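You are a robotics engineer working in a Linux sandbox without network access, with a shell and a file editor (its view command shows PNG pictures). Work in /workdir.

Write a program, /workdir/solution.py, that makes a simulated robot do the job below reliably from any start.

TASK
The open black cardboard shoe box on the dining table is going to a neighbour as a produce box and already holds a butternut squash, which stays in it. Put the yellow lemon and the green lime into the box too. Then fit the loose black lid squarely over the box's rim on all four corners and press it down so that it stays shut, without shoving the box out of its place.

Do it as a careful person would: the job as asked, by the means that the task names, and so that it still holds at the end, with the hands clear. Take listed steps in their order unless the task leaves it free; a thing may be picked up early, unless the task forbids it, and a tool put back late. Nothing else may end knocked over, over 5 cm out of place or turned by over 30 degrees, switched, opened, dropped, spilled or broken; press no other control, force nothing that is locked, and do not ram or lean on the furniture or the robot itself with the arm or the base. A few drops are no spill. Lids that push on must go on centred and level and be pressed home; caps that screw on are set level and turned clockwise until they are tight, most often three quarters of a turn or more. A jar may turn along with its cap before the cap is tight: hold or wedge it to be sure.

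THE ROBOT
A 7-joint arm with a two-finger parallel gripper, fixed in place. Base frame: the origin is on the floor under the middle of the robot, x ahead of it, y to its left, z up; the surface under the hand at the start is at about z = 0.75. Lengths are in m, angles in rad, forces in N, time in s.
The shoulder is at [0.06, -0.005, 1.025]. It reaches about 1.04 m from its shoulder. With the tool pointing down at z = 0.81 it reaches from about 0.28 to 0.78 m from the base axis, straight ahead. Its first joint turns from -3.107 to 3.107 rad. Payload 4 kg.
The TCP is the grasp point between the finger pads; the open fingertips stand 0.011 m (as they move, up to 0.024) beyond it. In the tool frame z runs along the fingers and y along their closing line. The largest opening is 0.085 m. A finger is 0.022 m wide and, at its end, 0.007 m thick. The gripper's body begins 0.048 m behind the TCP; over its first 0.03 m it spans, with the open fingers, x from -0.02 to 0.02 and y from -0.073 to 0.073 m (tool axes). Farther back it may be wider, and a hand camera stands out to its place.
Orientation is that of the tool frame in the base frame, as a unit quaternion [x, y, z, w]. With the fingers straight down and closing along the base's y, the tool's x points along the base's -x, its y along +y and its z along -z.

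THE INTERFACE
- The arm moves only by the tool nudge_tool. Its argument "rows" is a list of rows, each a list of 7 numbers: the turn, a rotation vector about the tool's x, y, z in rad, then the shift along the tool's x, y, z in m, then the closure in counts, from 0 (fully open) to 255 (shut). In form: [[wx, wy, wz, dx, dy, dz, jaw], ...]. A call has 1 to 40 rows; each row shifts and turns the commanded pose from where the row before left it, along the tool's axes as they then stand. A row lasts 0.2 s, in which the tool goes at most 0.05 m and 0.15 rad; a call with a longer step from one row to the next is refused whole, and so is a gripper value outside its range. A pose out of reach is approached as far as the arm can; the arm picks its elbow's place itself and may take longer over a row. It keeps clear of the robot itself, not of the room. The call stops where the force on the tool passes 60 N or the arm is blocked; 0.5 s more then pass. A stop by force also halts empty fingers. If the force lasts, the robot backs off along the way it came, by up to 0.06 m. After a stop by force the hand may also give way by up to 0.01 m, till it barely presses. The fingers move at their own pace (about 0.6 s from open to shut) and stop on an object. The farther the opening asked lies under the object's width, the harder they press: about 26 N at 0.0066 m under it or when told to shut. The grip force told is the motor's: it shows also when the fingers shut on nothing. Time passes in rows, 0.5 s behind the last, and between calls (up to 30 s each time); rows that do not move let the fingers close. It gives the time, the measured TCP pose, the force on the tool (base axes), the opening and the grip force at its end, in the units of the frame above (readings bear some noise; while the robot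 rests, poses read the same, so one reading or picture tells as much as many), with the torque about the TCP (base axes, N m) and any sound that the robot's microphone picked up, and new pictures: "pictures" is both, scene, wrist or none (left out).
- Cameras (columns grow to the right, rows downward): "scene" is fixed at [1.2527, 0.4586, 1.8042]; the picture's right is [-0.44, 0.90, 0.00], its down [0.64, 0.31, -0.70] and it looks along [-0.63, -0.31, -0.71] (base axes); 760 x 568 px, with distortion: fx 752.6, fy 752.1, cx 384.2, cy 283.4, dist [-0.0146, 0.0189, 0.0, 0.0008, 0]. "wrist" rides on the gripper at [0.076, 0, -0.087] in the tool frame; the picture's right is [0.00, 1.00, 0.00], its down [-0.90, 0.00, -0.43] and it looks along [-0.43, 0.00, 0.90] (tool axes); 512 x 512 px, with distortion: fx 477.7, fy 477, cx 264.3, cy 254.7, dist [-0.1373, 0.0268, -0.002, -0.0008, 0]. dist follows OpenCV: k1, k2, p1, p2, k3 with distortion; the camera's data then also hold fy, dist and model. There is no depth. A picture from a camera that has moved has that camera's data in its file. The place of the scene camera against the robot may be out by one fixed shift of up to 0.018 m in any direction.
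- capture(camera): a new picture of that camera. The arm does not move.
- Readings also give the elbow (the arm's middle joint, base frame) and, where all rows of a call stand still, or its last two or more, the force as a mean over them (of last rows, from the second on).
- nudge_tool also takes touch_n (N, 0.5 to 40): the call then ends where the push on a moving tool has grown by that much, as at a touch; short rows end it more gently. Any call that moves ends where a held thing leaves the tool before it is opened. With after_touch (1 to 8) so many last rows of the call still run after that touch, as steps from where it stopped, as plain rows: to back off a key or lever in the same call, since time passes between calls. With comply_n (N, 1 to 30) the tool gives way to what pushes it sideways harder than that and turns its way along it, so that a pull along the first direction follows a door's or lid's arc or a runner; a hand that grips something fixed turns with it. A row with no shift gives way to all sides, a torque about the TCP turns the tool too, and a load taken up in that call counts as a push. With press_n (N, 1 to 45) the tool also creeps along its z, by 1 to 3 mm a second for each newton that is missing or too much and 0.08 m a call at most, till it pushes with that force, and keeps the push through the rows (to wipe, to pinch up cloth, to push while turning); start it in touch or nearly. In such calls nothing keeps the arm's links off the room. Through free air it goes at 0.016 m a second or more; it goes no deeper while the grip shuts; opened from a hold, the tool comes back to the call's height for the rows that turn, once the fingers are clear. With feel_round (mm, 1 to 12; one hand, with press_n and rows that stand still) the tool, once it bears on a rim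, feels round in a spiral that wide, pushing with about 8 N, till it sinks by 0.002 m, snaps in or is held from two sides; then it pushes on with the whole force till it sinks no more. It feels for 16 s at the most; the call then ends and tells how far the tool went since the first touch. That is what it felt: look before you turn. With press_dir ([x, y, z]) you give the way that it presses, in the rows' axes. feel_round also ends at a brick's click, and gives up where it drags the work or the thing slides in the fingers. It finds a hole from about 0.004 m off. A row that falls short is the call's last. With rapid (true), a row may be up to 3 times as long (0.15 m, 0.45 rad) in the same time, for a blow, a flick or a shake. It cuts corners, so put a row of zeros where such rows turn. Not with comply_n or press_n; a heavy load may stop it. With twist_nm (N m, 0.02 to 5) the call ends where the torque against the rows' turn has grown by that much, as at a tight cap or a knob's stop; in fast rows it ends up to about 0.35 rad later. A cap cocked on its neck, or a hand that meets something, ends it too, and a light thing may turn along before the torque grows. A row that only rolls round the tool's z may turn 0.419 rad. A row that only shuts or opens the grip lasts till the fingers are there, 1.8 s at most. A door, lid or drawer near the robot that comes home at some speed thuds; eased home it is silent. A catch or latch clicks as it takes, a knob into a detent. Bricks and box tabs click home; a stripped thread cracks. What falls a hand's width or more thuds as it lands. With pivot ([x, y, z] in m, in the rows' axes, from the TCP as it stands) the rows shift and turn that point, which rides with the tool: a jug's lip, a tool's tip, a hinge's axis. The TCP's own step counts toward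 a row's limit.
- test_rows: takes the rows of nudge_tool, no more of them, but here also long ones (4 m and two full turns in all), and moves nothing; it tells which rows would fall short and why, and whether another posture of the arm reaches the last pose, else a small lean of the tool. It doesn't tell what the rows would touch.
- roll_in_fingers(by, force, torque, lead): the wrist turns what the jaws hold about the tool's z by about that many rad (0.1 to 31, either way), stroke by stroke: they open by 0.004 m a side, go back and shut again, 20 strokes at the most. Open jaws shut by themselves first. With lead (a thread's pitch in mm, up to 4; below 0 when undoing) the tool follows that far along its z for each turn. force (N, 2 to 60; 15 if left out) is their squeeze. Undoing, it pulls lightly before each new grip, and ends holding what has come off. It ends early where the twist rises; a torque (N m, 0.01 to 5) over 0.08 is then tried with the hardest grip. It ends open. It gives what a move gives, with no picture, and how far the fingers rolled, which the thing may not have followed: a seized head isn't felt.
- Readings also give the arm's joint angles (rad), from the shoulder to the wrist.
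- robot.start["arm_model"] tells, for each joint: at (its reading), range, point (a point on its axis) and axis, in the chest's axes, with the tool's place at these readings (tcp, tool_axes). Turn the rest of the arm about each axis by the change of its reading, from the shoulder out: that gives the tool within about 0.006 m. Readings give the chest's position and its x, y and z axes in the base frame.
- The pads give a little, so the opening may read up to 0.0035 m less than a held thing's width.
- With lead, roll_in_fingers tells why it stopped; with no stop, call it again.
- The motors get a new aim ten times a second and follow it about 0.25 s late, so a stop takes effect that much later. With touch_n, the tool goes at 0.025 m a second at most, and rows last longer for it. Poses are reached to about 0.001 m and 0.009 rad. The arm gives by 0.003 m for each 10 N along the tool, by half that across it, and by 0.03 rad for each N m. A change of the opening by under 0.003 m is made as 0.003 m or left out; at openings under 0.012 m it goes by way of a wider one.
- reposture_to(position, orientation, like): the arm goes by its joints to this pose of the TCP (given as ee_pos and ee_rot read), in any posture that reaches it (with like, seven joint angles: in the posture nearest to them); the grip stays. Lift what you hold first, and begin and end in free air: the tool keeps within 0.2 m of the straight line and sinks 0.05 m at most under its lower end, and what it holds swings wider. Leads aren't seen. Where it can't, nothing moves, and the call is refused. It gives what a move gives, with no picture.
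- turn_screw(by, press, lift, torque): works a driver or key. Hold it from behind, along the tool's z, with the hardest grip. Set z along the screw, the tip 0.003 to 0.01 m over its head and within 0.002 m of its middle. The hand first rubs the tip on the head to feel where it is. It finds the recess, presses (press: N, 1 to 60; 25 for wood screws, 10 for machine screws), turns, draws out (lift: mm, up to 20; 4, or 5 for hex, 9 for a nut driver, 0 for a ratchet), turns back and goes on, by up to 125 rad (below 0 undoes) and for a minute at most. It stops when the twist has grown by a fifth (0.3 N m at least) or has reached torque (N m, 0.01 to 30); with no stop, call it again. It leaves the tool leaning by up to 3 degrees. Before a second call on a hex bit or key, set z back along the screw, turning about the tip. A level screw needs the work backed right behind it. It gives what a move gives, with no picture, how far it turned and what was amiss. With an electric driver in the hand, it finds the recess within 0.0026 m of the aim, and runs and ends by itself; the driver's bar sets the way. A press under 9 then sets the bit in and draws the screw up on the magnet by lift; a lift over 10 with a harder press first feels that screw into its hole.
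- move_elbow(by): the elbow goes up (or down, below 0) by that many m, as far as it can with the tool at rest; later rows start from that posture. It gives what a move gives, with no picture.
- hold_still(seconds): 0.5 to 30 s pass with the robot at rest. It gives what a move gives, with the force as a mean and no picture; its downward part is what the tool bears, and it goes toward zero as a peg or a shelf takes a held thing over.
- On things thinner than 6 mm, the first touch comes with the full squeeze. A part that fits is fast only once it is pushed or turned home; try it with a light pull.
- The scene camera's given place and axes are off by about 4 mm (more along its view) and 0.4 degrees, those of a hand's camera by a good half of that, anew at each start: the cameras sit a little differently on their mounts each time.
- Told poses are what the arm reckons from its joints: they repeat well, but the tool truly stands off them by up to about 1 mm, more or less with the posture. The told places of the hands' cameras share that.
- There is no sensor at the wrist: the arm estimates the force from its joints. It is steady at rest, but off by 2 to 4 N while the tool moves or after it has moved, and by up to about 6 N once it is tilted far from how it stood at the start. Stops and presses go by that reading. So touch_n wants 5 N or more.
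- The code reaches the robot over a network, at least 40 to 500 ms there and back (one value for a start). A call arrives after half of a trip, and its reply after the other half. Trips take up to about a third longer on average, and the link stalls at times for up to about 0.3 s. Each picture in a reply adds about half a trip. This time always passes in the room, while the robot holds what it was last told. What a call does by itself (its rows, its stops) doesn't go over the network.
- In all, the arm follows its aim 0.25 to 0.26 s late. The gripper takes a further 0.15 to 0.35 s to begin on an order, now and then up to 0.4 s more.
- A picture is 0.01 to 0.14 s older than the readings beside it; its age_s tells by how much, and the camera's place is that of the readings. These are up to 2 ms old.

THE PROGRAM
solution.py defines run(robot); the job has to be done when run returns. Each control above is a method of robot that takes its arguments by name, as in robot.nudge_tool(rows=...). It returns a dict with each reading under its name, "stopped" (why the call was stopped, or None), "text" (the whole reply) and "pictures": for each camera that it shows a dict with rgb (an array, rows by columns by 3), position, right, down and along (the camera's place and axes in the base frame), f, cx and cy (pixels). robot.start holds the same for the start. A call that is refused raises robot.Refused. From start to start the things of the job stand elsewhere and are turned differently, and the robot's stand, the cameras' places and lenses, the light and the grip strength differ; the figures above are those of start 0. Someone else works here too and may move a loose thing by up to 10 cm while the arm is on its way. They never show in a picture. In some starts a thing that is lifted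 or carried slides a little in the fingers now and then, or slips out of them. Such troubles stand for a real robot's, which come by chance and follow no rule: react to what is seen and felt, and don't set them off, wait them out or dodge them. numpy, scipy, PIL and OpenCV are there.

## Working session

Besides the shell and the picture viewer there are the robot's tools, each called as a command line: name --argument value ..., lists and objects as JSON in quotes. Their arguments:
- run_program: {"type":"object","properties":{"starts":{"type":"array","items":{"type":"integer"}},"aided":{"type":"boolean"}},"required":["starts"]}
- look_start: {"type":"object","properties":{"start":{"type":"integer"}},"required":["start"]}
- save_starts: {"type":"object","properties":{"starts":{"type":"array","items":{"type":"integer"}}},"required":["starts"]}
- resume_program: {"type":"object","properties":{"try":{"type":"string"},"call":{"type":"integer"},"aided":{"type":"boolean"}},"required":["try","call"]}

Start 0 reads:
time_s: 0.0
ee_pos: [0.4317, 0.1771, 1.1761]
ee_rot: [0.001, 1.0, 0.0, 0.0]
contact_force: [0.0, 0.0, 0.0]
torque: [0.0, 0.0, 0.0]
gripper_width: 0.0853
grip_force: 0.0
joint angles: [0.089, 0.284, -0.527, 1.145, 0.145, 1.747, 2.567]
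elbow: [0.1751, 0.0041, 1.43]
chest position: [-0.0001, -0.0001, 1.0244]
chest axes: [[1.0, -0.0004, 0.0], [0.0004, 1.0, 0.0], [0.0, 0.0, 1.0]]
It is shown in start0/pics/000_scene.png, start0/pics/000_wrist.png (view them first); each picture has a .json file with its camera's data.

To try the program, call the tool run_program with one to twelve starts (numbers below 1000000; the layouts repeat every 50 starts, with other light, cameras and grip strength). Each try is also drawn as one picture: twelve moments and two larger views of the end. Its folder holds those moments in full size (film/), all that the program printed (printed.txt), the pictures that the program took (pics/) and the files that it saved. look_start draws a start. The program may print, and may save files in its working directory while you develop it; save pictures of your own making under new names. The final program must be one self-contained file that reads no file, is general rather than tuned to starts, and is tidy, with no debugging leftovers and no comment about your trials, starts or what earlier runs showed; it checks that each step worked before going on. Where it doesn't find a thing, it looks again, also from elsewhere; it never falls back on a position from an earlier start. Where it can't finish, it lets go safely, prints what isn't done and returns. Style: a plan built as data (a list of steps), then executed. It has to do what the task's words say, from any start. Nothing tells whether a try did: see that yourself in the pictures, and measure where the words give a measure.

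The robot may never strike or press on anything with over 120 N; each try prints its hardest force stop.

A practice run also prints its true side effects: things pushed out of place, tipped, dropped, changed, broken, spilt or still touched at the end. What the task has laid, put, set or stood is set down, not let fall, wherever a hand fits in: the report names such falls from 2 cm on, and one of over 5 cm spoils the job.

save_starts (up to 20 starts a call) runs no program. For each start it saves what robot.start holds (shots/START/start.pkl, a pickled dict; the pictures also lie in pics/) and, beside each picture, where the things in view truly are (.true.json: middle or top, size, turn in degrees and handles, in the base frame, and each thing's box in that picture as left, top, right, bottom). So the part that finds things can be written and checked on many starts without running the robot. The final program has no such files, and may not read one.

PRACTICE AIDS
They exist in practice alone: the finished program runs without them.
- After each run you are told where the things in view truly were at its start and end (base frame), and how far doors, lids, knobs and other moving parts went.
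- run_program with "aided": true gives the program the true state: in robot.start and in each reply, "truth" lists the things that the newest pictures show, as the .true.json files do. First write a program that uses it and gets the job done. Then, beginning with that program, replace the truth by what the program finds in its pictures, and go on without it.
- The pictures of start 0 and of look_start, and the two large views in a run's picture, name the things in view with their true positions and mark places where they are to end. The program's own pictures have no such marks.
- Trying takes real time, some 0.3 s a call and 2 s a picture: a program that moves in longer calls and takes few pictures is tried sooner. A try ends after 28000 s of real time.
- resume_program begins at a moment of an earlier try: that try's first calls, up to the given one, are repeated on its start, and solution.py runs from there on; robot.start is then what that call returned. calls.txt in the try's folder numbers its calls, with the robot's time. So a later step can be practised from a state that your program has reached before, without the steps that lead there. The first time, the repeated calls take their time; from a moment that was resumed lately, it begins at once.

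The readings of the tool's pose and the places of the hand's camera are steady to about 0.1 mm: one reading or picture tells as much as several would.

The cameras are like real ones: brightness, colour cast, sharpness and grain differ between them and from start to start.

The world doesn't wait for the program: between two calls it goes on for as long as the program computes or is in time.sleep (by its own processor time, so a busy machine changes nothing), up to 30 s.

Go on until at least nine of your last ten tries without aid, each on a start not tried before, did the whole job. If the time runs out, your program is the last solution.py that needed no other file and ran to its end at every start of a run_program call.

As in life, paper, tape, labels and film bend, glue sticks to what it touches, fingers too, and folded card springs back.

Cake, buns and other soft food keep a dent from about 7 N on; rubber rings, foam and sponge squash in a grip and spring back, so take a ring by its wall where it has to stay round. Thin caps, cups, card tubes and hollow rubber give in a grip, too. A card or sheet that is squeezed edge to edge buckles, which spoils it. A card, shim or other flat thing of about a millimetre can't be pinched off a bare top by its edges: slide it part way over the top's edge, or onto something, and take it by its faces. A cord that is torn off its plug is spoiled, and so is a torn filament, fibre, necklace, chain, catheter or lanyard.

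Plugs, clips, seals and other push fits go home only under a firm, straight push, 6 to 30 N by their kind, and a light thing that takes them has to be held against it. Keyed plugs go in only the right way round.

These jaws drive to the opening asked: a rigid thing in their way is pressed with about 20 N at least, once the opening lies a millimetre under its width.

```bash
cd /workdir; ls -laR . | head -50; cat start0/pics/*.json; nproc; python3 -c "import cv2, numpy, scipy; print(cv2.__version__, numpy.__version__, scipy.__version__)"
```

```text
.:
total 16
drwxr-xr-x  4 agent agent 4096 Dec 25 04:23 .
drwxr-xr-x 22 root  root  4096 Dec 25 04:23 ..
drwxr-xr-x  2 agent agent 4096 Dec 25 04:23 pics
drwxr-xr-x  3 agent agent 4096 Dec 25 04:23 start0

./pics:
total 8
drwxr-xr-x 2 agent agent 4096 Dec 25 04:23 .
drwxr-xr-x 4 agent agent 4096 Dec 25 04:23 ..

./start0:
total 12
drwxr-xr-x 3 agent agent 4096 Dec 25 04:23 .
drwxr-xr-x 4 agent agent 4096 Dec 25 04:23 ..
drwxr-xr-x 2 agent agent 4096 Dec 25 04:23 pics

./start0/pics:
total 944
drwxr-xr-x 2 agent agent   4096 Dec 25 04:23 .
drwxr-xr-x 3 agent agent   4096 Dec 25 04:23 ..
-rw-r--r-- 1 agent agent    272 Jan  1  1970 000_scene.json
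-rw-r--r-- 1 agent agent 610194 Jan  1  1970 000_scene.png
-rw-r--r-- 1 agent agent    272 Jan  1  1970 000_wrist.json
-rw-r--r-- 1 agent agent 337274 Jan  1  1970 000_wrist.png
{"position": [1.2527, 0.4586, 1.8042], "right": [-0.436, 0.8999, 0.0], "down": [0.6387, 0.3095, -0.7044], "along": [-0.6339, -0.3072, -0.7098], "f": 752.6, "cx": 384.2, "cy": 283.4, "fy": 752.1, "dist": [-0.0146, 0.0189, 0.0, 0.0008, 0], "model": "radial", "age_s": 0.055}{"position": [0.3552, 0.1766, 1.2631], "right": [0.0019, 1.0, 0.0014], "down": [0.9029, -0.0022, 0.4299], "along": [0.43, 0.0004, -0.9029], "f": 477.7, "cx": 264.3, "cy": 254.7, "fy": 477.0, "dist": [-0.1373, 0.0268, -0.002, -0.0008, 0], "model": "radial", "age_s": 0.031}2
4.12.0 2.3.5 1.16.1
```

View /workdir/start0/pics/000_scene.png

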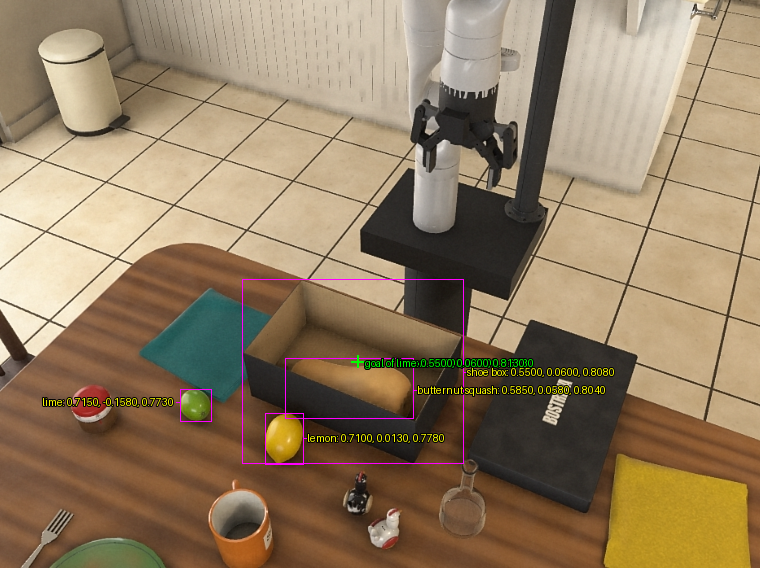

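View /workdir/start0/pics/000_wrist.png

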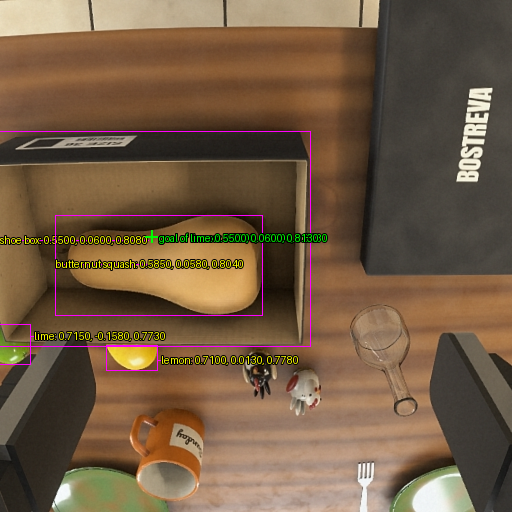

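save_starts --starts '[0,1,2,3,4,5,6,7,8,9,10,11,12,13,14,15,16,17,18,19]'

```text
shots/0: start.pkl, pics/000_scene.true.json, pics/000_wrist.true.json
shots/1: start.pkl, pics/000_scene.true.json, pics/000_wrist.true.json
shots/2: start.pkl, pics/000_scene.true.json, pics/000_wrist.true.json
shots/3: start.pkl, pics/000_scene.true.json, pics/000_wrist.true.json
shots/4: start.pkl, pics/000_scene.true.json, pics/000_wrist.true.json
shots/5: start.pkl, pics/000_scene.true.json, pics/000_wrist.true.json
shots/6: start.pkl, pics/000_scene.true.json, pics/000_wrist.true.json
shots/7: start.pkl, pics/000_scene.true.json, pics/000_wrist.true.json
shots/8: start.pkl, pics/000_scene.true.json, pics/000_wrist.true.json
shots/9: start.pkl, pics/000_scene.true.json, pics/000_wrist.true.json
shots/10: start.pkl, pics/000_scene.true.json, pics/000_wrist.true.json
shots/11: start.pkl, pics/000_scene.true.json, pics/000_wrist.true.json
shots/12: start.pkl, pics/000_scene.true.json, pics/000_wrist.true.json
shots/13: start.pkl, pics/000_scene.true.json, pics/000_wrist.true.json
shots/14: start.pkl, pics/000_scene.true.json, pics/000_wrist.true.json
shots/15: start.pkl, pics/000_scene.true.json, pics/000_wrist.true.json
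shots/16: start.pkl, pics/000_scene.true.json, pics/000_wrist.true.json
shots/17: start.pkl, pics/000_scene.true.json, pics/000_wrist.true.json
shots/18: start.pkl, pics/000_scene.true.json, pics/000_wrist.true.json
shots/19: start.pkl, pics/000_scene.true.json, pics/000_wrist.true.json
```

```bash
cd /workdir; ls -R shots/0; cat shots/0/pics/*.true.json; python3 -c "
import pickle
d=pickle.load(open('shots/0/start.pkl','rb'))
for k,v in d.items():
    if k=='pictures':
        for c,p in v.items(): print(c,{a:(b if a!='rgb' else b.shape) for a,b in p.items()})
    else: print(k,repr(v))
"
```

```text
shots/0:
pics
start.pkl

shots/0/pics:
000_scene.json
000_scene.png
000_scene.true.json
000_wrist.json
000_wrist.png
000_wrist.true.json
{"time_s": 0.0, "things": [{"name": "lemon", "centre": [0.71, 0.013, 0.778], "size": [0.084, 0.058, 0.057], "yaw": -163.0, "tilt": 0, "foot_top_z": [0.75, 0.807], "box": [265, 413, 303, 464]}, {"name": "shoe box", "centre": [0.55, 0.06, 0.808], "size": [0.311, 0.191, 0.116], "yaw": -90.0, "tilt": 0, "foot_top_z": [0.75, 0.866], "box": [242, 279, 463, 463]}, {"name": "lime", "centre": [0.715, -0.158, 0.773], "size": [0.059, 0.048, 0.046], "yaw": 65.0, "tilt": 0, "foot_top_z": [0.75, 0.796], "box": [180, 389, 211, 421]}, {"name": "butternut squash", "centre": [0.585, 0.058, 0.804], "size": [0.232, 0.104, 0.1], "yaw": -90.0, "tilt": 0, "foot_top_z": [0.754, 0.854], "box": [285, 358, 413, 418]}]}{"time_s": 0.0, "things": [{"name": "lemon", "centre": [0.71, 0.013, 0.778], "size": [0.084, 0.058, 0.057], "yaw": -163.0, "tilt": 0, "foot_top_z": [0.75, 0.807], "box": [106, 345, 157, 370]}, {"name": "shoe box", "centre": [0.55, 0.06, 0.808], "size": [0.311, 0.191, 0.116], "yaw": -90.0, "tilt": 0, "foot_top_z": [0.75, 0.866], "box": [-13, 131, 310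, 346]}, {"name": "lime", "centre": [0.715, -0.158, 0.773], "size": [0.059, 0.048, 0.046], "yaw": 65.0, "tilt": 0, "foot_top_z": [0.75, 0.796], "box": [-13, 324, 30, 364]}, {"name": "butternut squash", "centre": [0.585, 0.058, 0.804], "size": [0.232, 0.104, 0.1], "yaw": -90.0, "tilt": 0, "foot_top_z": [0.754, 0.854], "box": [55, 215, 262, 315]}]}stopped None
text 'time_s: 0.0\nee_pos: [0.4317, 0.1771, 1.1761]\nee_rot: [0.001, 1.0, 0.0, 0.0]\ncontact_force: [0.0, 0.0, 0.0]\ntorque: [0.0, 0.0, 0.0]\ngripper_width: 0.0853\ngrip_force: 0.0\njoint angles: [0.089, 0.284, -0.527, 1.145, 0.145, 1.747, 2.567]\nelbow: [0.1751, 0.0041, 1.43]\nchest position: [-0.0001, -0.0001, 1.0244]\nchest axes: [[1.0, -0.0004, 0.0], [0.0004, 1.0, 0.0], [0.0, 0.0, 1.0]]'
time_s 0.0
ee_pos [0.4317, 0.1771, 1.1761]
ee_rot [0.001, 1.0, 0.0, 0.0]
contact_force [0.0, 0.0, 0.0]
torque [0.0, 0.0, 0.0]
gripper_width 0.0853
grip_force 0.0
joint angles [0.089, 0.284, -0.527, 1.145, 0.145, 1.747, 2.567]
elbow [0.1751, 0.0041, 1.43]
chest position [-0.0001, -0.0001, 1.0244]
chest axes [[1.0, -0.0004, 0.0], [0.0004, 1.0, 0.0], [0.0, 0.0, 1.0]]
scene {'position': array([1.2527, 0.4586, 1.8042]), 'right': array([-0.436 ,  0.8999,  0.    ]), 'down': array([ 0.6387,  0.3095, -0.7044]), 'along': array([-0.6339, -0.3072, -0.7098]), 'f': 752.6, 'cx': 384.2, 'cy': 283.4, 'fy': 752.1, 'dist': array([-0.0146,  0.0189,  0.    ,  0.0008,  0.    ]), 'model': 'radial', 'age_s': 0.055, 'rgb': (568, 760, 3)}
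wrist {'position': array([0.3552, 0.1766, 1.2631]), 'right': array([0.0019, 1.    , 0.0014]), 'down': array([ 0.9029, -0.0022,  0.4299]), 'along': array([ 4.300e-01,  4.000e-04, -9.029e-01]), 'f': 477.7, 'cx': 264.3, 'cy': 254.7, 'fy': 477.0, 'dist': array([-0.1373,  0.0268, -0.002 , -0.0008,  0.    ]), 'model': 'radial', 'age_s': 0.031, 'rgb': (512, 512, 3)}
arm_model {'at': [0.08849, 0.28449, -0.52761, 1.14511, 0.14469, 1.74655, 2.56651], 'range': [[-3.05433, 3.05433], [-2.19911, 2.19911], [-3.05433, 3.05433], [0.03491, 2.53073], [-3.05433, 3.05433], [-2.04204, 2.04204], [-3.05433, 3.05433]], 'point': [[0.06, 0.0, -0.1284], [0.0605, -0.0054, 0.0], [0.1199, -0.0065, 0.2019], [0.1751, 0.0039, 0.4047], [0.344, 0.1204, 0.4422], [0.4315, 0.1771, 0.4608], [0.4316, 0.1772, 0.2933]], 'axis': [[0.0, 0.0, 1.0], [-0.0883, 0.9961, 0.0], [-0.2796, -0.0248, -0.9598], [-0.5577, 0.8179, 0.1413], [-0.8273, -0.5338, -0.1754], [-0.5421, 0.8403, -0.0006], [-0.0007, 0.0002, 1.0]], 'slides': [False, False, False, False, False, False, False], 'tcp': [0.4317, 0.1772, 0.1513], 'tool_axes': [[-1.0, 0.0022, -0.0007], [0.0022, 1.0, -0.0002], [0.0007, -0.0002, -1.0]]}
```

save_starts --starts '[20,21,22,23,24,25,26,27,28,29,30,31,32,33,34,35,36,37,38,39]'

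```text
shots/20: start.pkl, pics/000_scene.true.json, pics/000_wrist.true.json
shots/21: start.pkl, pics/000_scene.true.json, pics/000_wrist.true.json
shots/22: start.pkl, pics/000_scene.true.json, pics/000_wrist.true.json
shots/23: start.pkl, pics/000_scene.true.json, pics/000_wrist.true.json
shots/24: start.pkl, pics/000_scene.true.json, pics/000_wrist.true.json
shots/25: start.pkl, pics/000_scene.true.json, pics/000_wrist.true.json
shots/26: start.pkl, pics/000_scene.true.json, pics/000_wrist.true.json
shots/27: start.pkl, pics/000_scene.true.json, pics/000_wrist.true.json
shots/28: start.pkl, pics/000_scene.true.json, pics/000_wrist.true.json
shots/29: start.pkl, pics/000_scene.true.json, pics/000_wrist.true.json
shots/30: start.pkl, pics/000_scene.true.json, pics/000_wrist.true.json
shots/31: start.pkl, pics/000_scene.true.json, pics/000_wrist.true.json
shots/32: start.pkl, pics/000_scene.true.json, pics/000_wrist.true.json
shots/33: start.pkl, pics/000_scene.true.json, pics/000_wrist.true.json
shots/34: start.pkl, pics/000_scene.true.json, pics/000_wrist.true.json
shots/35: start.pkl, pics/000_scene.true.json, pics/000_wrist.true.json
shots/36: start.pkl, pics/000_scene.true.json, pics/000_wrist.true.json
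shots/37: start.pkl, pics/000_scene.true.json, pics/000_wrist.true.json
shots/38: start.pkl, pics/000_scene.true.json, pics/000_wrist.true.json
shots/39: start.pkl, pics/000_scene.true.json, pics/000_wrist.true.json
```

```bash
cd /workdir; cat > mont.py <<'E'
import sys,cv2,numpy as np
def mont(files,out,cols,scale=1.0,labels=None):
    ims=[]
    for i,f in enumerate(files):
        im=cv2.imread(f) if isinstance(f,str) else f
        im=cv2.resize(im,None,fx=scale,fy=scale,interpolation=cv2.INTER_AREA if scale<1 else cv2.INTER_CUBIC)
        cv2.putText(im,str(labels[i]) if labels else str(i),(5,22),0,0.7,(0,0,255),2)
        ims.append(im)
    h=max(i.shape[0] for i in ims);w=max(i.shape[1] for i in ims)
    rows=(len(ims)+cols-1)//cols
    M=np.zeros((rows*h,cols*w,3),np.uint8)
    for i,im in enumerate(ims):
        M[i//cols*h:i//cols*h+im.shape[0],i%cols*w:i%cols*w+im.shape[1]]=im
    cv2.imwrite(out,M)
E
mkdir -p v; python3 -c "
from mont import *
for k in range(2):
    s=list(range(k*9+1,k*9+10))
    mont([f'shots/{i}/pics/000_scene.png' for i in s],f'v/sc{k}.png',3,0.8,s)
"
python3 -c "
import json,pickle
for i in range(20):
    t=json.load(open(f'shots/{i}/pics/000_scene.true.json'))['things']
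    d=pickle.load(open(f'shots/{i}/start.pkl','rb'))
    print(i,d['ee_pos'],d['chest position'],d['pictures']['scene']['position'])
    for x in t: print('   ',x['name'],x['centre'],x['size'],x['yaw'],x['foot_top_z'])
"
```

```text
0 [0.4317, 0.1771, 1.1761] [-0.0001, -0.0001, 1.0244] [1.2527 0.4586 1.8042]
    lemon [0.71, 0.013, 0.778] [0.084, 0.058, 0.057] -163.0 [0.75, 0.807]
    shoe box [0.55, 0.06, 0.808] [0.311, 0.191, 0.116] -90.0 [0.75, 0.866]
    lime [0.715, -0.158, 0.773] [0.059, 0.048, 0.046] 65.0 [0.75, 0.796]
    butternut squash [0.585, 0.058, 0.804] [0.232, 0.104, 0.1] -90.0 [0.754, 0.854]
1 [0.355, 0.3072, 1.167] [0.0, 0.0001, 1.0248] [0.9062 0.6443 1.5375]
    lemon [0.703, -0.193, 0.778] [0.084, 0.058, 0.057] -80.0 [0.75, 0.807]
    shoe box [0.5, 0.06, 0.808] [0.311, 0.191, 0.116] -90.0 [0.75, 0.866]
    lime [0.794, -0.095, 0.773] [0.059, 0.048, 0.046] -145.0 [0.75, 0.796]
    box lid [0.4, 0.39, 0.768] [0.319, 0.199, 0.036] 180.0 [0.75, 0.786]
2 [0.3724, 0.0542, 1.1319] [-0.0002, -0.0002, 1.0249] [ 1.1882 -0.0369  1.4546]
    lemon [0.718, 0.089, 0.778] [0.084, 0.058, 0.057] 41.0 [0.75, 0.807]
    shoe box [0.55, 0.16, 0.808] [0.311, 0.191, 0.116] -90.0 [0.75, 0.866]
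    lime [0.824, 0.016, 0.773] [0.059, 0.048, 0.046] 16.0 [0.75, 0.796]
    butternut squash [0.585, 0.158, 0.804] [0.232, 0.104, 0.1] -90.0 [0.754, 0.854]
3 [0.4168, -0.194, 1.1158] [-0.0001, -0.0001, 1.0249] [0.7072 0.7664 1.5738]
    lemon [0.855, -0.11, 0.778] [0.084, 0.058, 0.057] 114.0 [0.75, 0.807]
    shoe box [0.55, 0.11, 0.808] [0.311, 0.191, 0.116] -90.0 [0.75, 0.866]
    lime [0.684, -0.017, 0.773] [0.059, 0.048, 0.046] 92.0 [0.75, 0.796]Traceback (most recent call last):
  File "<string>", line 7, in <module>
    for x in t: print('   ',x['name'],x['centre'],x['size'],x['yaw'],x['foot_top_z'])
                                                  ~^^^^^^^^
KeyError: 'size'
```

```bash
cd /workdir; python3 -c "
import json,pickle
for i in range(40):
    t={}
    for c in ('scene','wrist'):
        for x in json.load(open(f'shots/{i}/pics/000_{c}.true.json'))['things']: t.setdefault(x['name'],x)
    d=pickle.load(open(f'shots/{i}/start.pkl','rb'))
    print(i,d['ee_pos'],d['chest position'][2],d['pictures']['scene']['position'], ' | '.join(f\"{n[-6:]} {x.get('centre',x)} {x.get('yaw')}\" for n,x in sorted(t.items())))
"
```

```text
0 [0.4317, 0.1771, 1.1761] 1.0244 [1.2527 0.4586 1.8042] squash [0.585, 0.058, 0.804] -90.0 | lemon [0.71, 0.013, 0.778] -163.0 | lime [0.715, -0.158, 0.773] 65.0 | oe box [0.55, 0.06, 0.808] -90.0
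1 [0.355, 0.3072, 1.167] 1.0248 [0.9062 0.6443 1.5375] ox lid [0.4, 0.39, 0.768] 180.0 | lemon [0.703, -0.193, 0.778] -80.0 | lime [0.794, -0.095, 0.773] -145.0 | oe box [0.5, 0.06, 0.808] -90.0
2 [0.3724, 0.0542, 1.1319] 1.0249 [ 1.1882 -0.0369  1.4546] squash [0.585, 0.158, 0.804] -90.0 | lemon [0.718, 0.089, 0.778] 41.0 | lime [0.824, 0.016, 0.773] 16.0 | oe box [0.55, 0.16, 0.808] -90.0
3 [0.4168, -0.194, 1.1158] 1.0249 [0.7072 0.7664 1.5738] lemon [0.855, -0.11, 0.778] 114.0 | lime [0.684, -0.017, 0.773] 92.0 | napkin [0.57, -0.171, 0.752] None | oe box [0.55, 0.11, 0.808] -90.0
4 [0.3759, -0.0167, 1.1305] 1.0248 [1.1344 0.2033 1.6049] squash [0.585, 0.058, 0.804] -90.0 | lemon [0.728, -0.032, 0.778] 12.0 | lime [0.829, -0.162, 0.773] -110.0 | oe box [0.55, 0.06, 0.808] -90.0
5 [0.4287, 0.1662, 1.0861] 1.0248 [0.6446 0.7773 1.563 ] ox lid [0.45, 0.49, 0.768] 180.0 | squash [0.585, 0.158, 0.804] -90.0 | lemon [0.716, 0.052, 0.778] 19.0 | lime [0.743, -0.104, 0.773] 32.0 | oe box [0.55, 0.16, 0.808] -90.0
6 [0.2739, 0.2583, 1.1411] 1.0249 [0.4856 0.6875 1.6049] ox lid [0.45, 0.39, 0.768] 180.0 | lemon [0.81, -0.103, 0.778] -115.0 | lime [0.751, 0.077, 0.773] 90.0 | oe box [0.55, 0.06, 0.808] -90.0
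7 [0.1809, 0.3299, 1.1522] 1.0246 [0.8178 0.6286 1.671 ] lemon [0.829, -0.093, 0.778] -85.0 | lime [0.821, 0.291, 0.773] -108.0 | oe box [0.5, 0.16, 0.808] -90.0
8 [0.3903, -0.2431, 1.1757] 1.0249 [0.1145 0.4284 1.7098] lemon [0.823, -0.177, 0.778] -100.0 | lime [0.696, 0.056, 0.773] 112.0 | napkin [0.52, -0.221, 0.752] None | oe box [0.5, 0.06, 0.808] -90.0
9 [0.3646, 0.0939, 1.1731] 1.0247 [0.907  0.8638 1.4072] lemon [0.909, -0.085, 0.778] 179.0 | lime [0.796, 0.138, 0.773] 75.0 | oe box [0.6, 0.11, 0.808] -90.0
10 [0.3987, -0.2292, 1.1569] 1.0248 [ 1.1812 -0.2931  1.4343] lemon [0.831, -0.064, 0.778] 2.0 | lime [0.648, 0.074, 0.773] -177.0 | napkin [0.52, -0.171, 0.752] None | oe box [0.5, 0.11, 0.808] -90.0
11 [0.3687, -0.0752, 1.1625] 1.0248 [1.09   0.2323 1.6207] lemon [0.739, 0.078, 0.778] 85.0 | lime [0.815, -0.03, 0.773] 89.0 | oe box [0.55, 0.16, 0.808] -90.0
12 [0.4313, -0.0311, 1.1463] 1.0248 [ 1.0681 -0.2381  1.5826] squash [0.585, 0.058, 0.804] -90.0 | lemon [0.737, -0.021, 0.778] -110.0 | lime [0.843, -0.134, 0.773] 61.0 | oe box [0.55, 0.06, 0.808] -90.0
13 [0.4277, 0.1856, 1.1122] 1.0249 [0.75   1.1897 1.5569] ox lid [0.45, 0.44, 0.768] -180.0 | squash [0.585, 0.109, 0.804] -90.0 | lemon [0.81, -0.043, 0.778] 73.0 | lime [0.722, -0.006, 0.773] 167.0 | oe box [0.55, 0.11, 0.808] -90.0
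14 [0.3339, 0.1731, 1.1449] 1.0248 [ 0.7388 -0.5422  1.4159] squash [0.535, 0.108, 0.804] -90.0 | lemon [0.721, -0.124, 0.778] 110.0 | lime [0.656, 0.145, 0.773] 143.0 | oe box [0.5, 0.11, 0.808] -90.0
15 [0.3969, 0.2322, 1.1168] 1.0248 [0.7758 0.6315 1.6326] ox lid [0.5, 0.49, 0.768] 180.0 | squash [0.635, 0.158, 0.804] -90.0 | lemon [0.79, 0.045, 0.778] -84.0 | lime [0.772, 0.185, 0.773] -75.0 | oe box [0.6, 0.16, 0.808] -90.0
16 [0.4511, -0.3026, 1.0801] 1.0248 [1.168  0.4114 1.4702] dial [0.8, -0.3, 0.798] None | lemon [0.792, -0.159, 0.778] 119.0 | lime [0.705, 0.059, 0.773] -172.0 | napkin [0.57, -0.221, 0.752] None | oe box [0.55, 0.06, 0.808] -90.0
17 [0.2515, 0.2802, 1.1484] 1.0249 [1.2678 0.0508 1.4977] ox lid [0.45, 0.39, 0.768] 180.0 | lemon [0.867, -0.125, 0.778] 112.0 | lime [0.701, -0.065, 0.773] -153.0 | oe box [0.55, 0.06, 0.808] -90.0
18 [0.2249, 0.3017, 1.115] 1.0248 [1.1725 0.1081 1.5664] lemon [0.809, -0.143, 0.778] -151.0 | lime [0.755, 0.099, 0.773] 37.0 | oe box [0.6, 0.11, 0.808] -90.0
19 [0.4234, 0.1803, 1.1055] 1.0247 [1.2577 0.0693 1.5155] squash [0.635, 0.158, 0.804] -90.0 | lemon [0.879, -0.043, 0.778] 23.0 | lime [0.744, 0.09, 0.773] 8.0 | oe box [0.6, 0.16, 0.808] -90.0
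20 [0.3613, 0.1061, 1.1869] 1.0247 [1.0901 0.2767 1.6111] lemon [0.795, -0.192, 0.778] 172.0 | lime [0.792, 0.004, 0.773] -147.0 | oe box [0.6, 0.06, 0.808] -90.0
21 [0.2389, 0.2901, 1.1797] 1.0247 [0.5557 0.7726 1.5554] lemon [0.85, -0.136, 0.778] -133.0 | lime [0.766, 0.13, 0.773] 25.0 | oe box [0.6, 0.11, 0.808] -90.0
22 [0.1896, 0.3248, 1.1034] 1.0249 [ 0.7805 -0.2123  1.6689] ox lid [0.4, 0.49, 0.768] 180.0 | lemon [0.72, -0.086, 0.778] 64.0 | lime [0.677, 0.16, 0.773] 104.0 | oe box [0.5, 0.16, 0.808] -90.0
23 [0.3568, 0.1195, 1.1737] 1.0248 [ 1.1333 -0.0989  1.5691] squash [0.485, 0.008, 0.804] -90.0 | lemon [0.717, -0.197, 0.778] 14.0 | lime [0.808, 0.131, 0.773] 63.0 | oe box [0.45, 0.01, 0.808] -90.0
24 [0.414, -0.1527, 1.1456] 1.0247 [0.1861 0.5704 1.594 ] lemon [0.919, -0.119, 0.778] -98.0 | lime [0.789, 0.07, 0.773] -148.0 | oe box [0.6, 0.06, 0.808] -90.0
25 [0.3153, 0.2831, 1.1141] 1.0248 [1.0835 0.0777 1.5269] ox lid [0.4, 0.44, 0.768] 180.0 | squash [0.535, 0.108, 0.804] -90.0 | lemon [0.692, -0.13, 0.778] 31.0 | lime [0.7, 0.066, 0.773] 67.0 | oe box [0.5, 0.11, 0.808] -90.0
26 [0.4588, -0.0349, 1.0864] 1.0249 [0.9906 0.1443 1.6612] squash [0.535, 0.159, 0.804] -90.0 | dial [0.75, -0.2, 0.798] None | lemon [0.783, -0.018, 0.778] 97.0 | lime [0.668, 0.178, 0.773] -160.0 | napkin [0.52, -0.121, 0.752] None | oe box [0.5, 0.16, 0.808] -90.0
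27 [0.3449, 0.3039, 1.1663] 1.0247 [0.9459 0.7698 1.4384] ox lid [0.4, 0.44, 0.768] 180.0 | squash [0.535, 0.108, 0.804] -90.0 | lemon [0.834, -0.101, 0.778] 40.0 | lime [0.672, 0.114, 0.773] 116.0 | oe box [0.5, 0.11, 0.808] -90.0
28 [0.267, 0.2649, 1.1854] 1.0248 [0.8386 0.7351 1.4661] ox lid [0.35, 0.34, 0.768] 180.0 | lemon [0.679, -0.168, 0.778] -82.0 | lime [0.833, 0.102, 0.773] 164.0 | oe box [0.45, 0.01, 0.808] -90.0
29 [0.3615, -0.104, 1.1593] 1.0249 [ 0.7142 -0.3162  1.6791] lemon [0.849, -0.067, 0.778] 58.0 | lime [0.724, 0.152, 0.773] -174.0 | oe box [0.55, 0.11, 0.808] -90.0
30 [0.2108, 0.3106, 1.1034] 1.0248 [0.7329 1.1673 1.7336] ox lid [0.4, 0.49, 0.768] 180.0 | lemon [0.66, 0.073, 0.778] 150.0 | lime [0.854, -0.006, 0.773] 74.0 | oe box [0.5, 0.16, 0.808] -90.0
31 [0.4449, -0.1171, 1.1281] 1.0247 [0.9559 0.589  1.648 ] lemon [0.846, -0.086, 0.778] 165.0 | lime [0.702, 0.078, 0.773] -94.0 | napkin [0.57, -0.121, 0.752] None | oe box [0.55, 0.16, 0.808] -90.0
32 [0.2651, 0.2664, 1.1824] 1.0249 [0.8062 0.6743 1.594 ] lemon [0.762, -0.06, 0.778] -137.0 | lime [0.738, 0.102, 0.773] 161.0 | oe box [0.55, 0.16, 0.808] -90.0
33 [0.4181, -0.1177, 1.0942] 1.0248 [ 0.7416 -0.3058  1.6779] squash [0.535, 0.109, 0.804] -90.0 | lemon [0.835, -0.061, 0.778] -92.0 | lime [0.659, 0.043, 0.773] 86.0 | napkin [0.52, -0.171, 0.752] None | oe box [0.5, 0.11, 0.808] -90.0
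34 [0.3642, 0.2814, 1.1676] 1.0249 [ 0.9162 -0.5501  1.5518] ox lid [0.35, 0.24, 0.768] 180.0 | lemon [0.781, -0.281, 0.778] -75.0 | lime [0.766, 0.018, 0.773] -83.0 | oe box [0.45, -0.09, 0.808] -90.0
35 [0.229, 0.2981, 1.1679] 1.0247 [0.7404 0.7524 1.5561] lemon [0.766, -0.024, 0.778] -126.0 | lime [0.757, 0.113, 0.773] -96.0 | oe box [0.55, 0.16, 0.808] -90.0
36 [0.4418, -0.1283, 1.1231] 1.0246 [ 0.9687 -0.0739  1.6172] squash [0.585, 0.108, 0.804] -90.0 | lemon [0.756, -0.055, 0.778] -118.0 | lime [0.746, 0.095, 0.773] 122.0 | napkin [0.57, -0.171, 0.752] None | oe box [0.55, 0.11, 0.808] -90.0
37 [0.2657, 0.266, 1.1188] 1.0247 [ 0.9079 -0.3462  1.6193] ox lid [0.5, 0.44, 0.768] 180.0 | lemon [0.918, -0.056, 0.778] 19.0 | lime [0.749, 0.119, 0.773] 108.0 | oe box [0.6, 0.11, 0.808] -90.0
38 [0.2892, 0.3577, 1.0867] 1.0249 [0.9166 1.0551 1.7518] ox lid [0.45, 0.49, 0.768] 180.0 | squash [0.585, 0.158, 0.804] -90.0 | lemon [0.841, -0.104, 0.778] 14.0 | lime [0.729, 0.171, 0.773] -125.0 | oe box [0.55, 0.16, 0.808] -90.0
39 [0.3902, 0.3128, 1.1108] 1.0249 [0.897  0.5935 1.6029] ox lid [0.4, 0.44, 0.768] 180.0 | d vase [0.65, 0.37, 0.825] 180.0 | squash [0.535, 0.108, 0.804] -90.0 | lemon [0.778, -0.07, 0.778] -28.0 | lime [0.671, -0.012, 0.773] -141.0 | oe box [0.5, 0.11, 0.808] -90.0
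```

View /workdir/v/sc0.png

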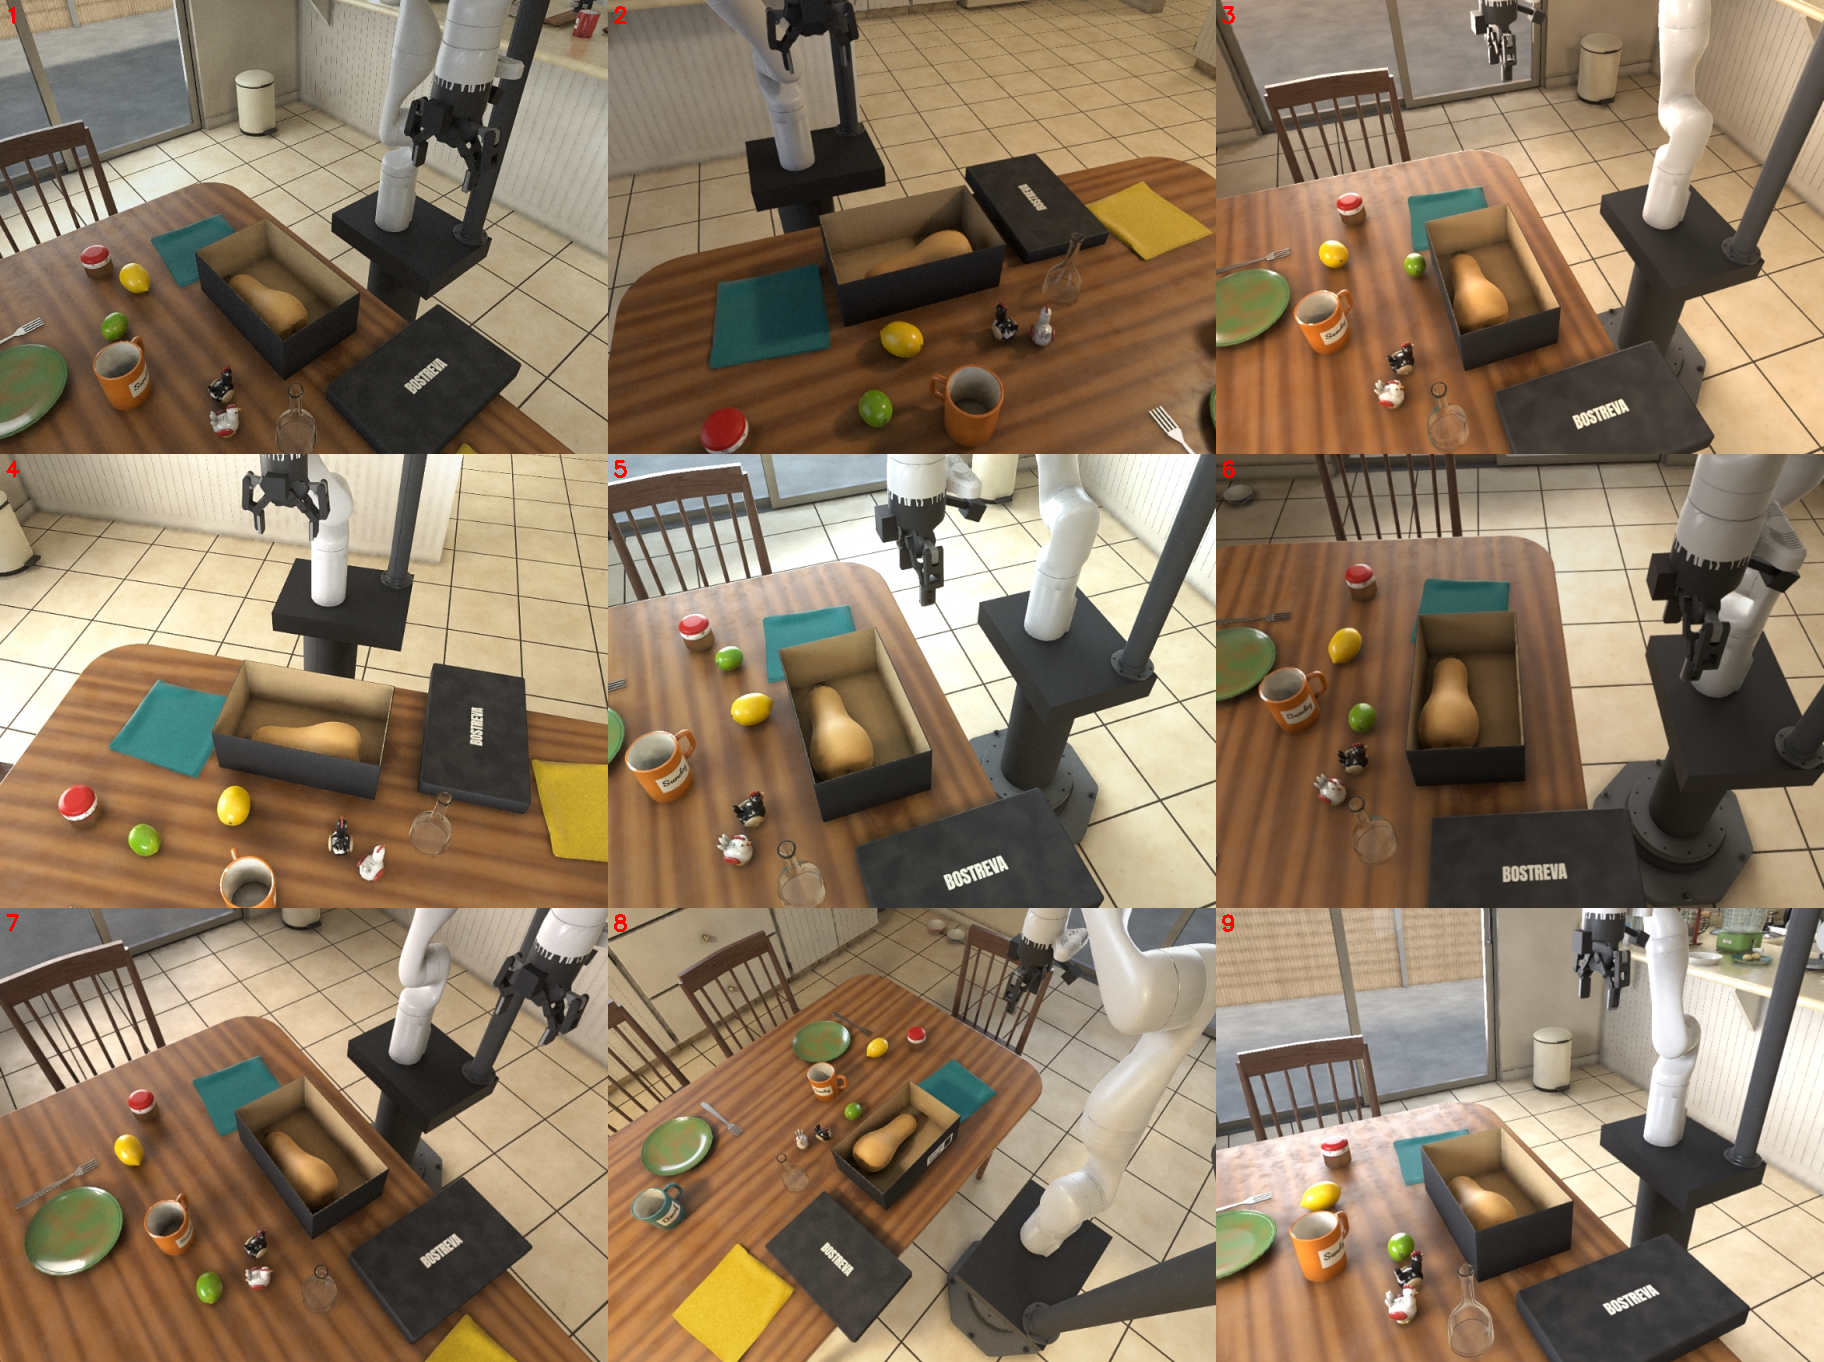

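View /workdir/v/sc1.png

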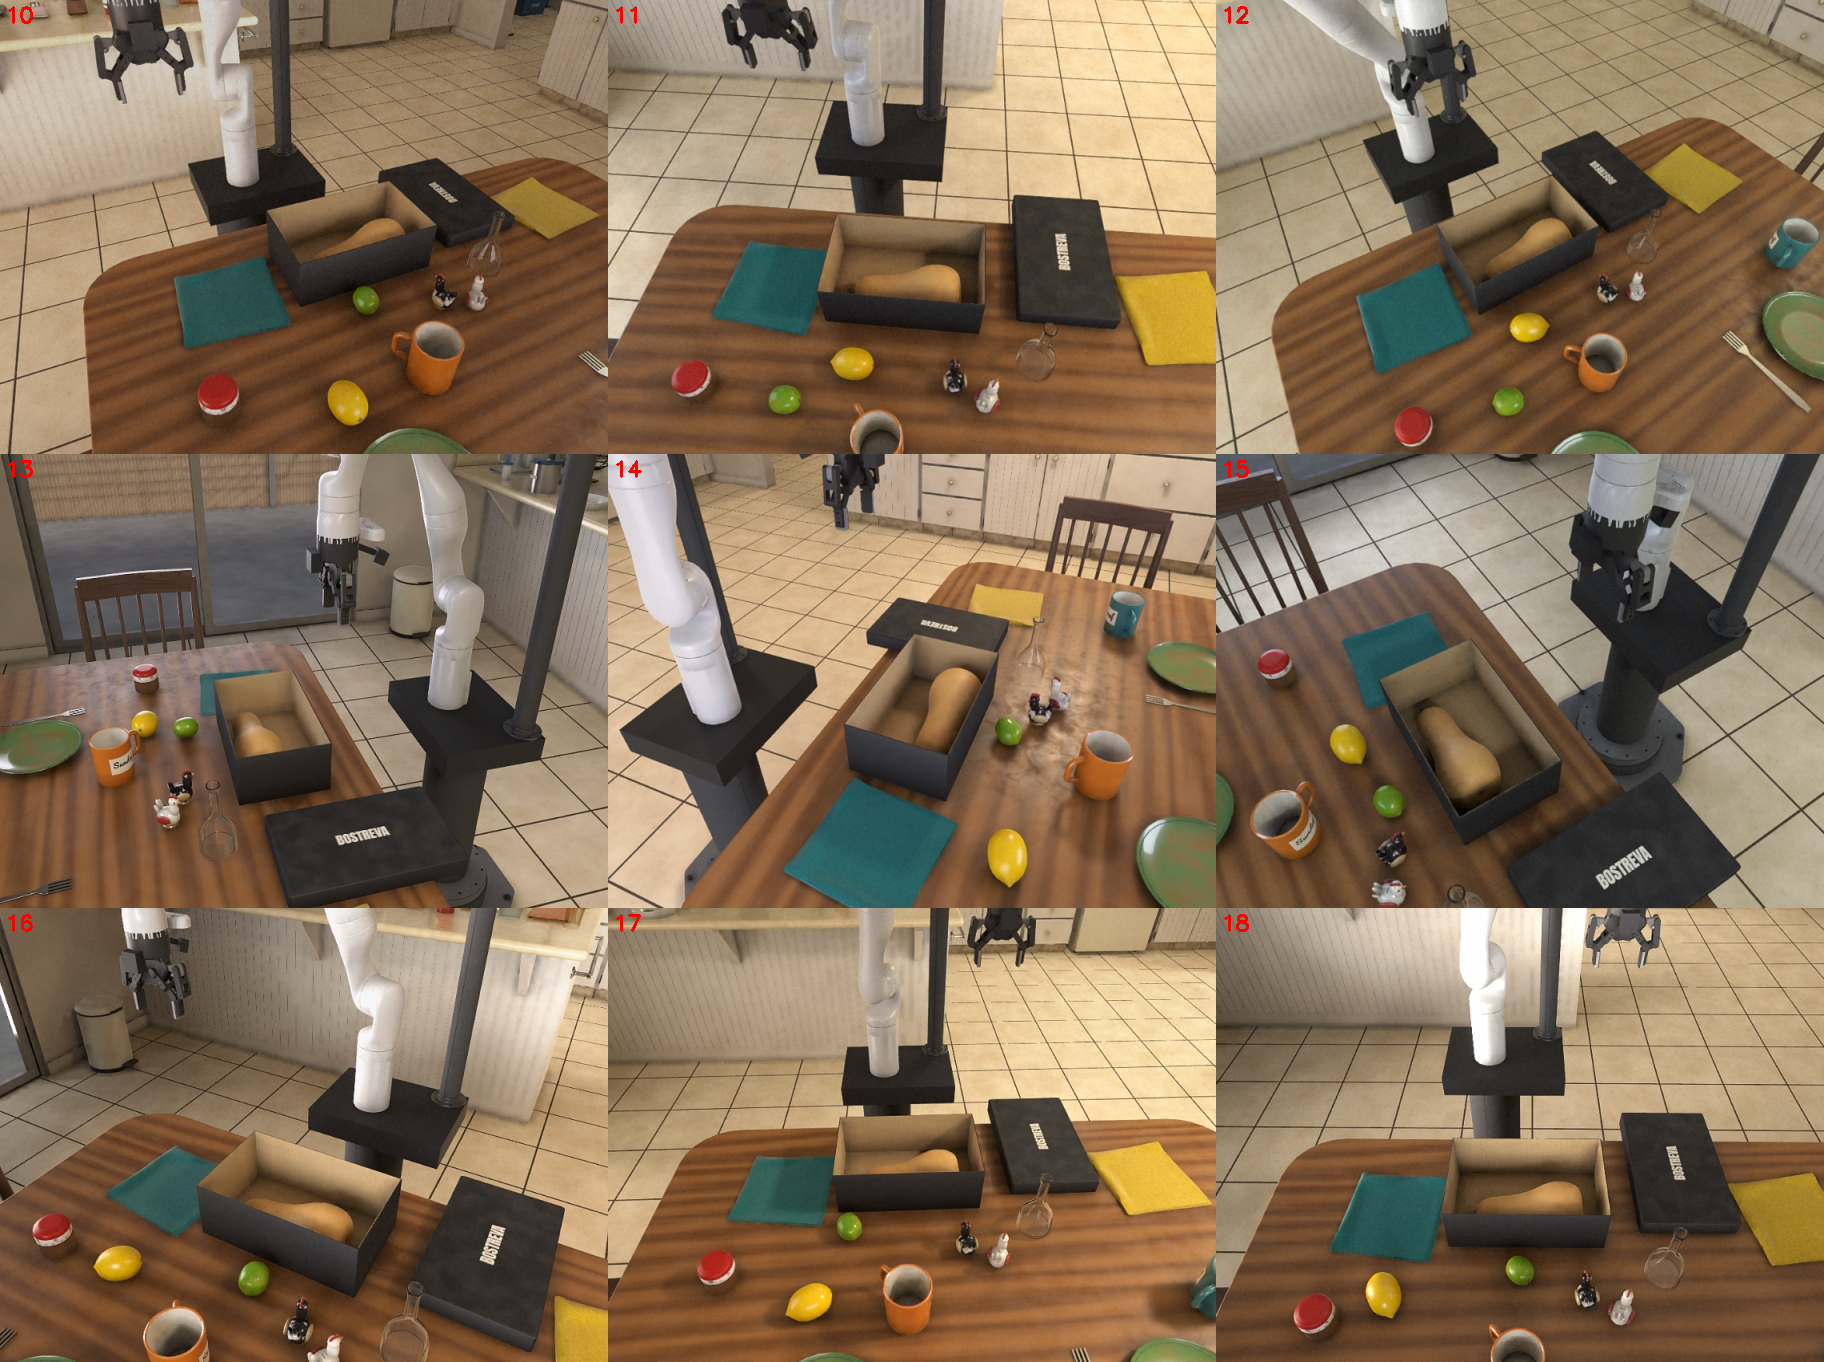

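save_starts --starts '[40,41,42,43,44,45,46,47,48,49]'

```text
shots/40: start.pkl, pics/000_scene.true.json, pics/000_wrist.true.json
shots/41: start.pkl, pics/000_scene.true.json, pics/000_wrist.true.json
shots/42: start.pkl, pics/000_scene.true.json, pics/000_wrist.true.json
shots/43: start.pkl, pics/000_scene.true.json, pics/000_wrist.true.json
shots/44: start.pkl, pics/000_scene.true.json, pics/000_wrist.true.json
shots/45: start.pkl, pics/000_scene.true.json, pics/000_wrist.true.json
shots/46: start.pkl, pics/000_scene.true.json, pics/000_wrist.true.json
shots/47: start.pkl, pics/000_scene.true.json, pics/000_wrist.true.json
shots/48: start.pkl, pics/000_scene.true.json, pics/000_wrist.true.json
shots/49: start.pkl, pics/000_scene.true.json, pics/000_wrist.true.json
```

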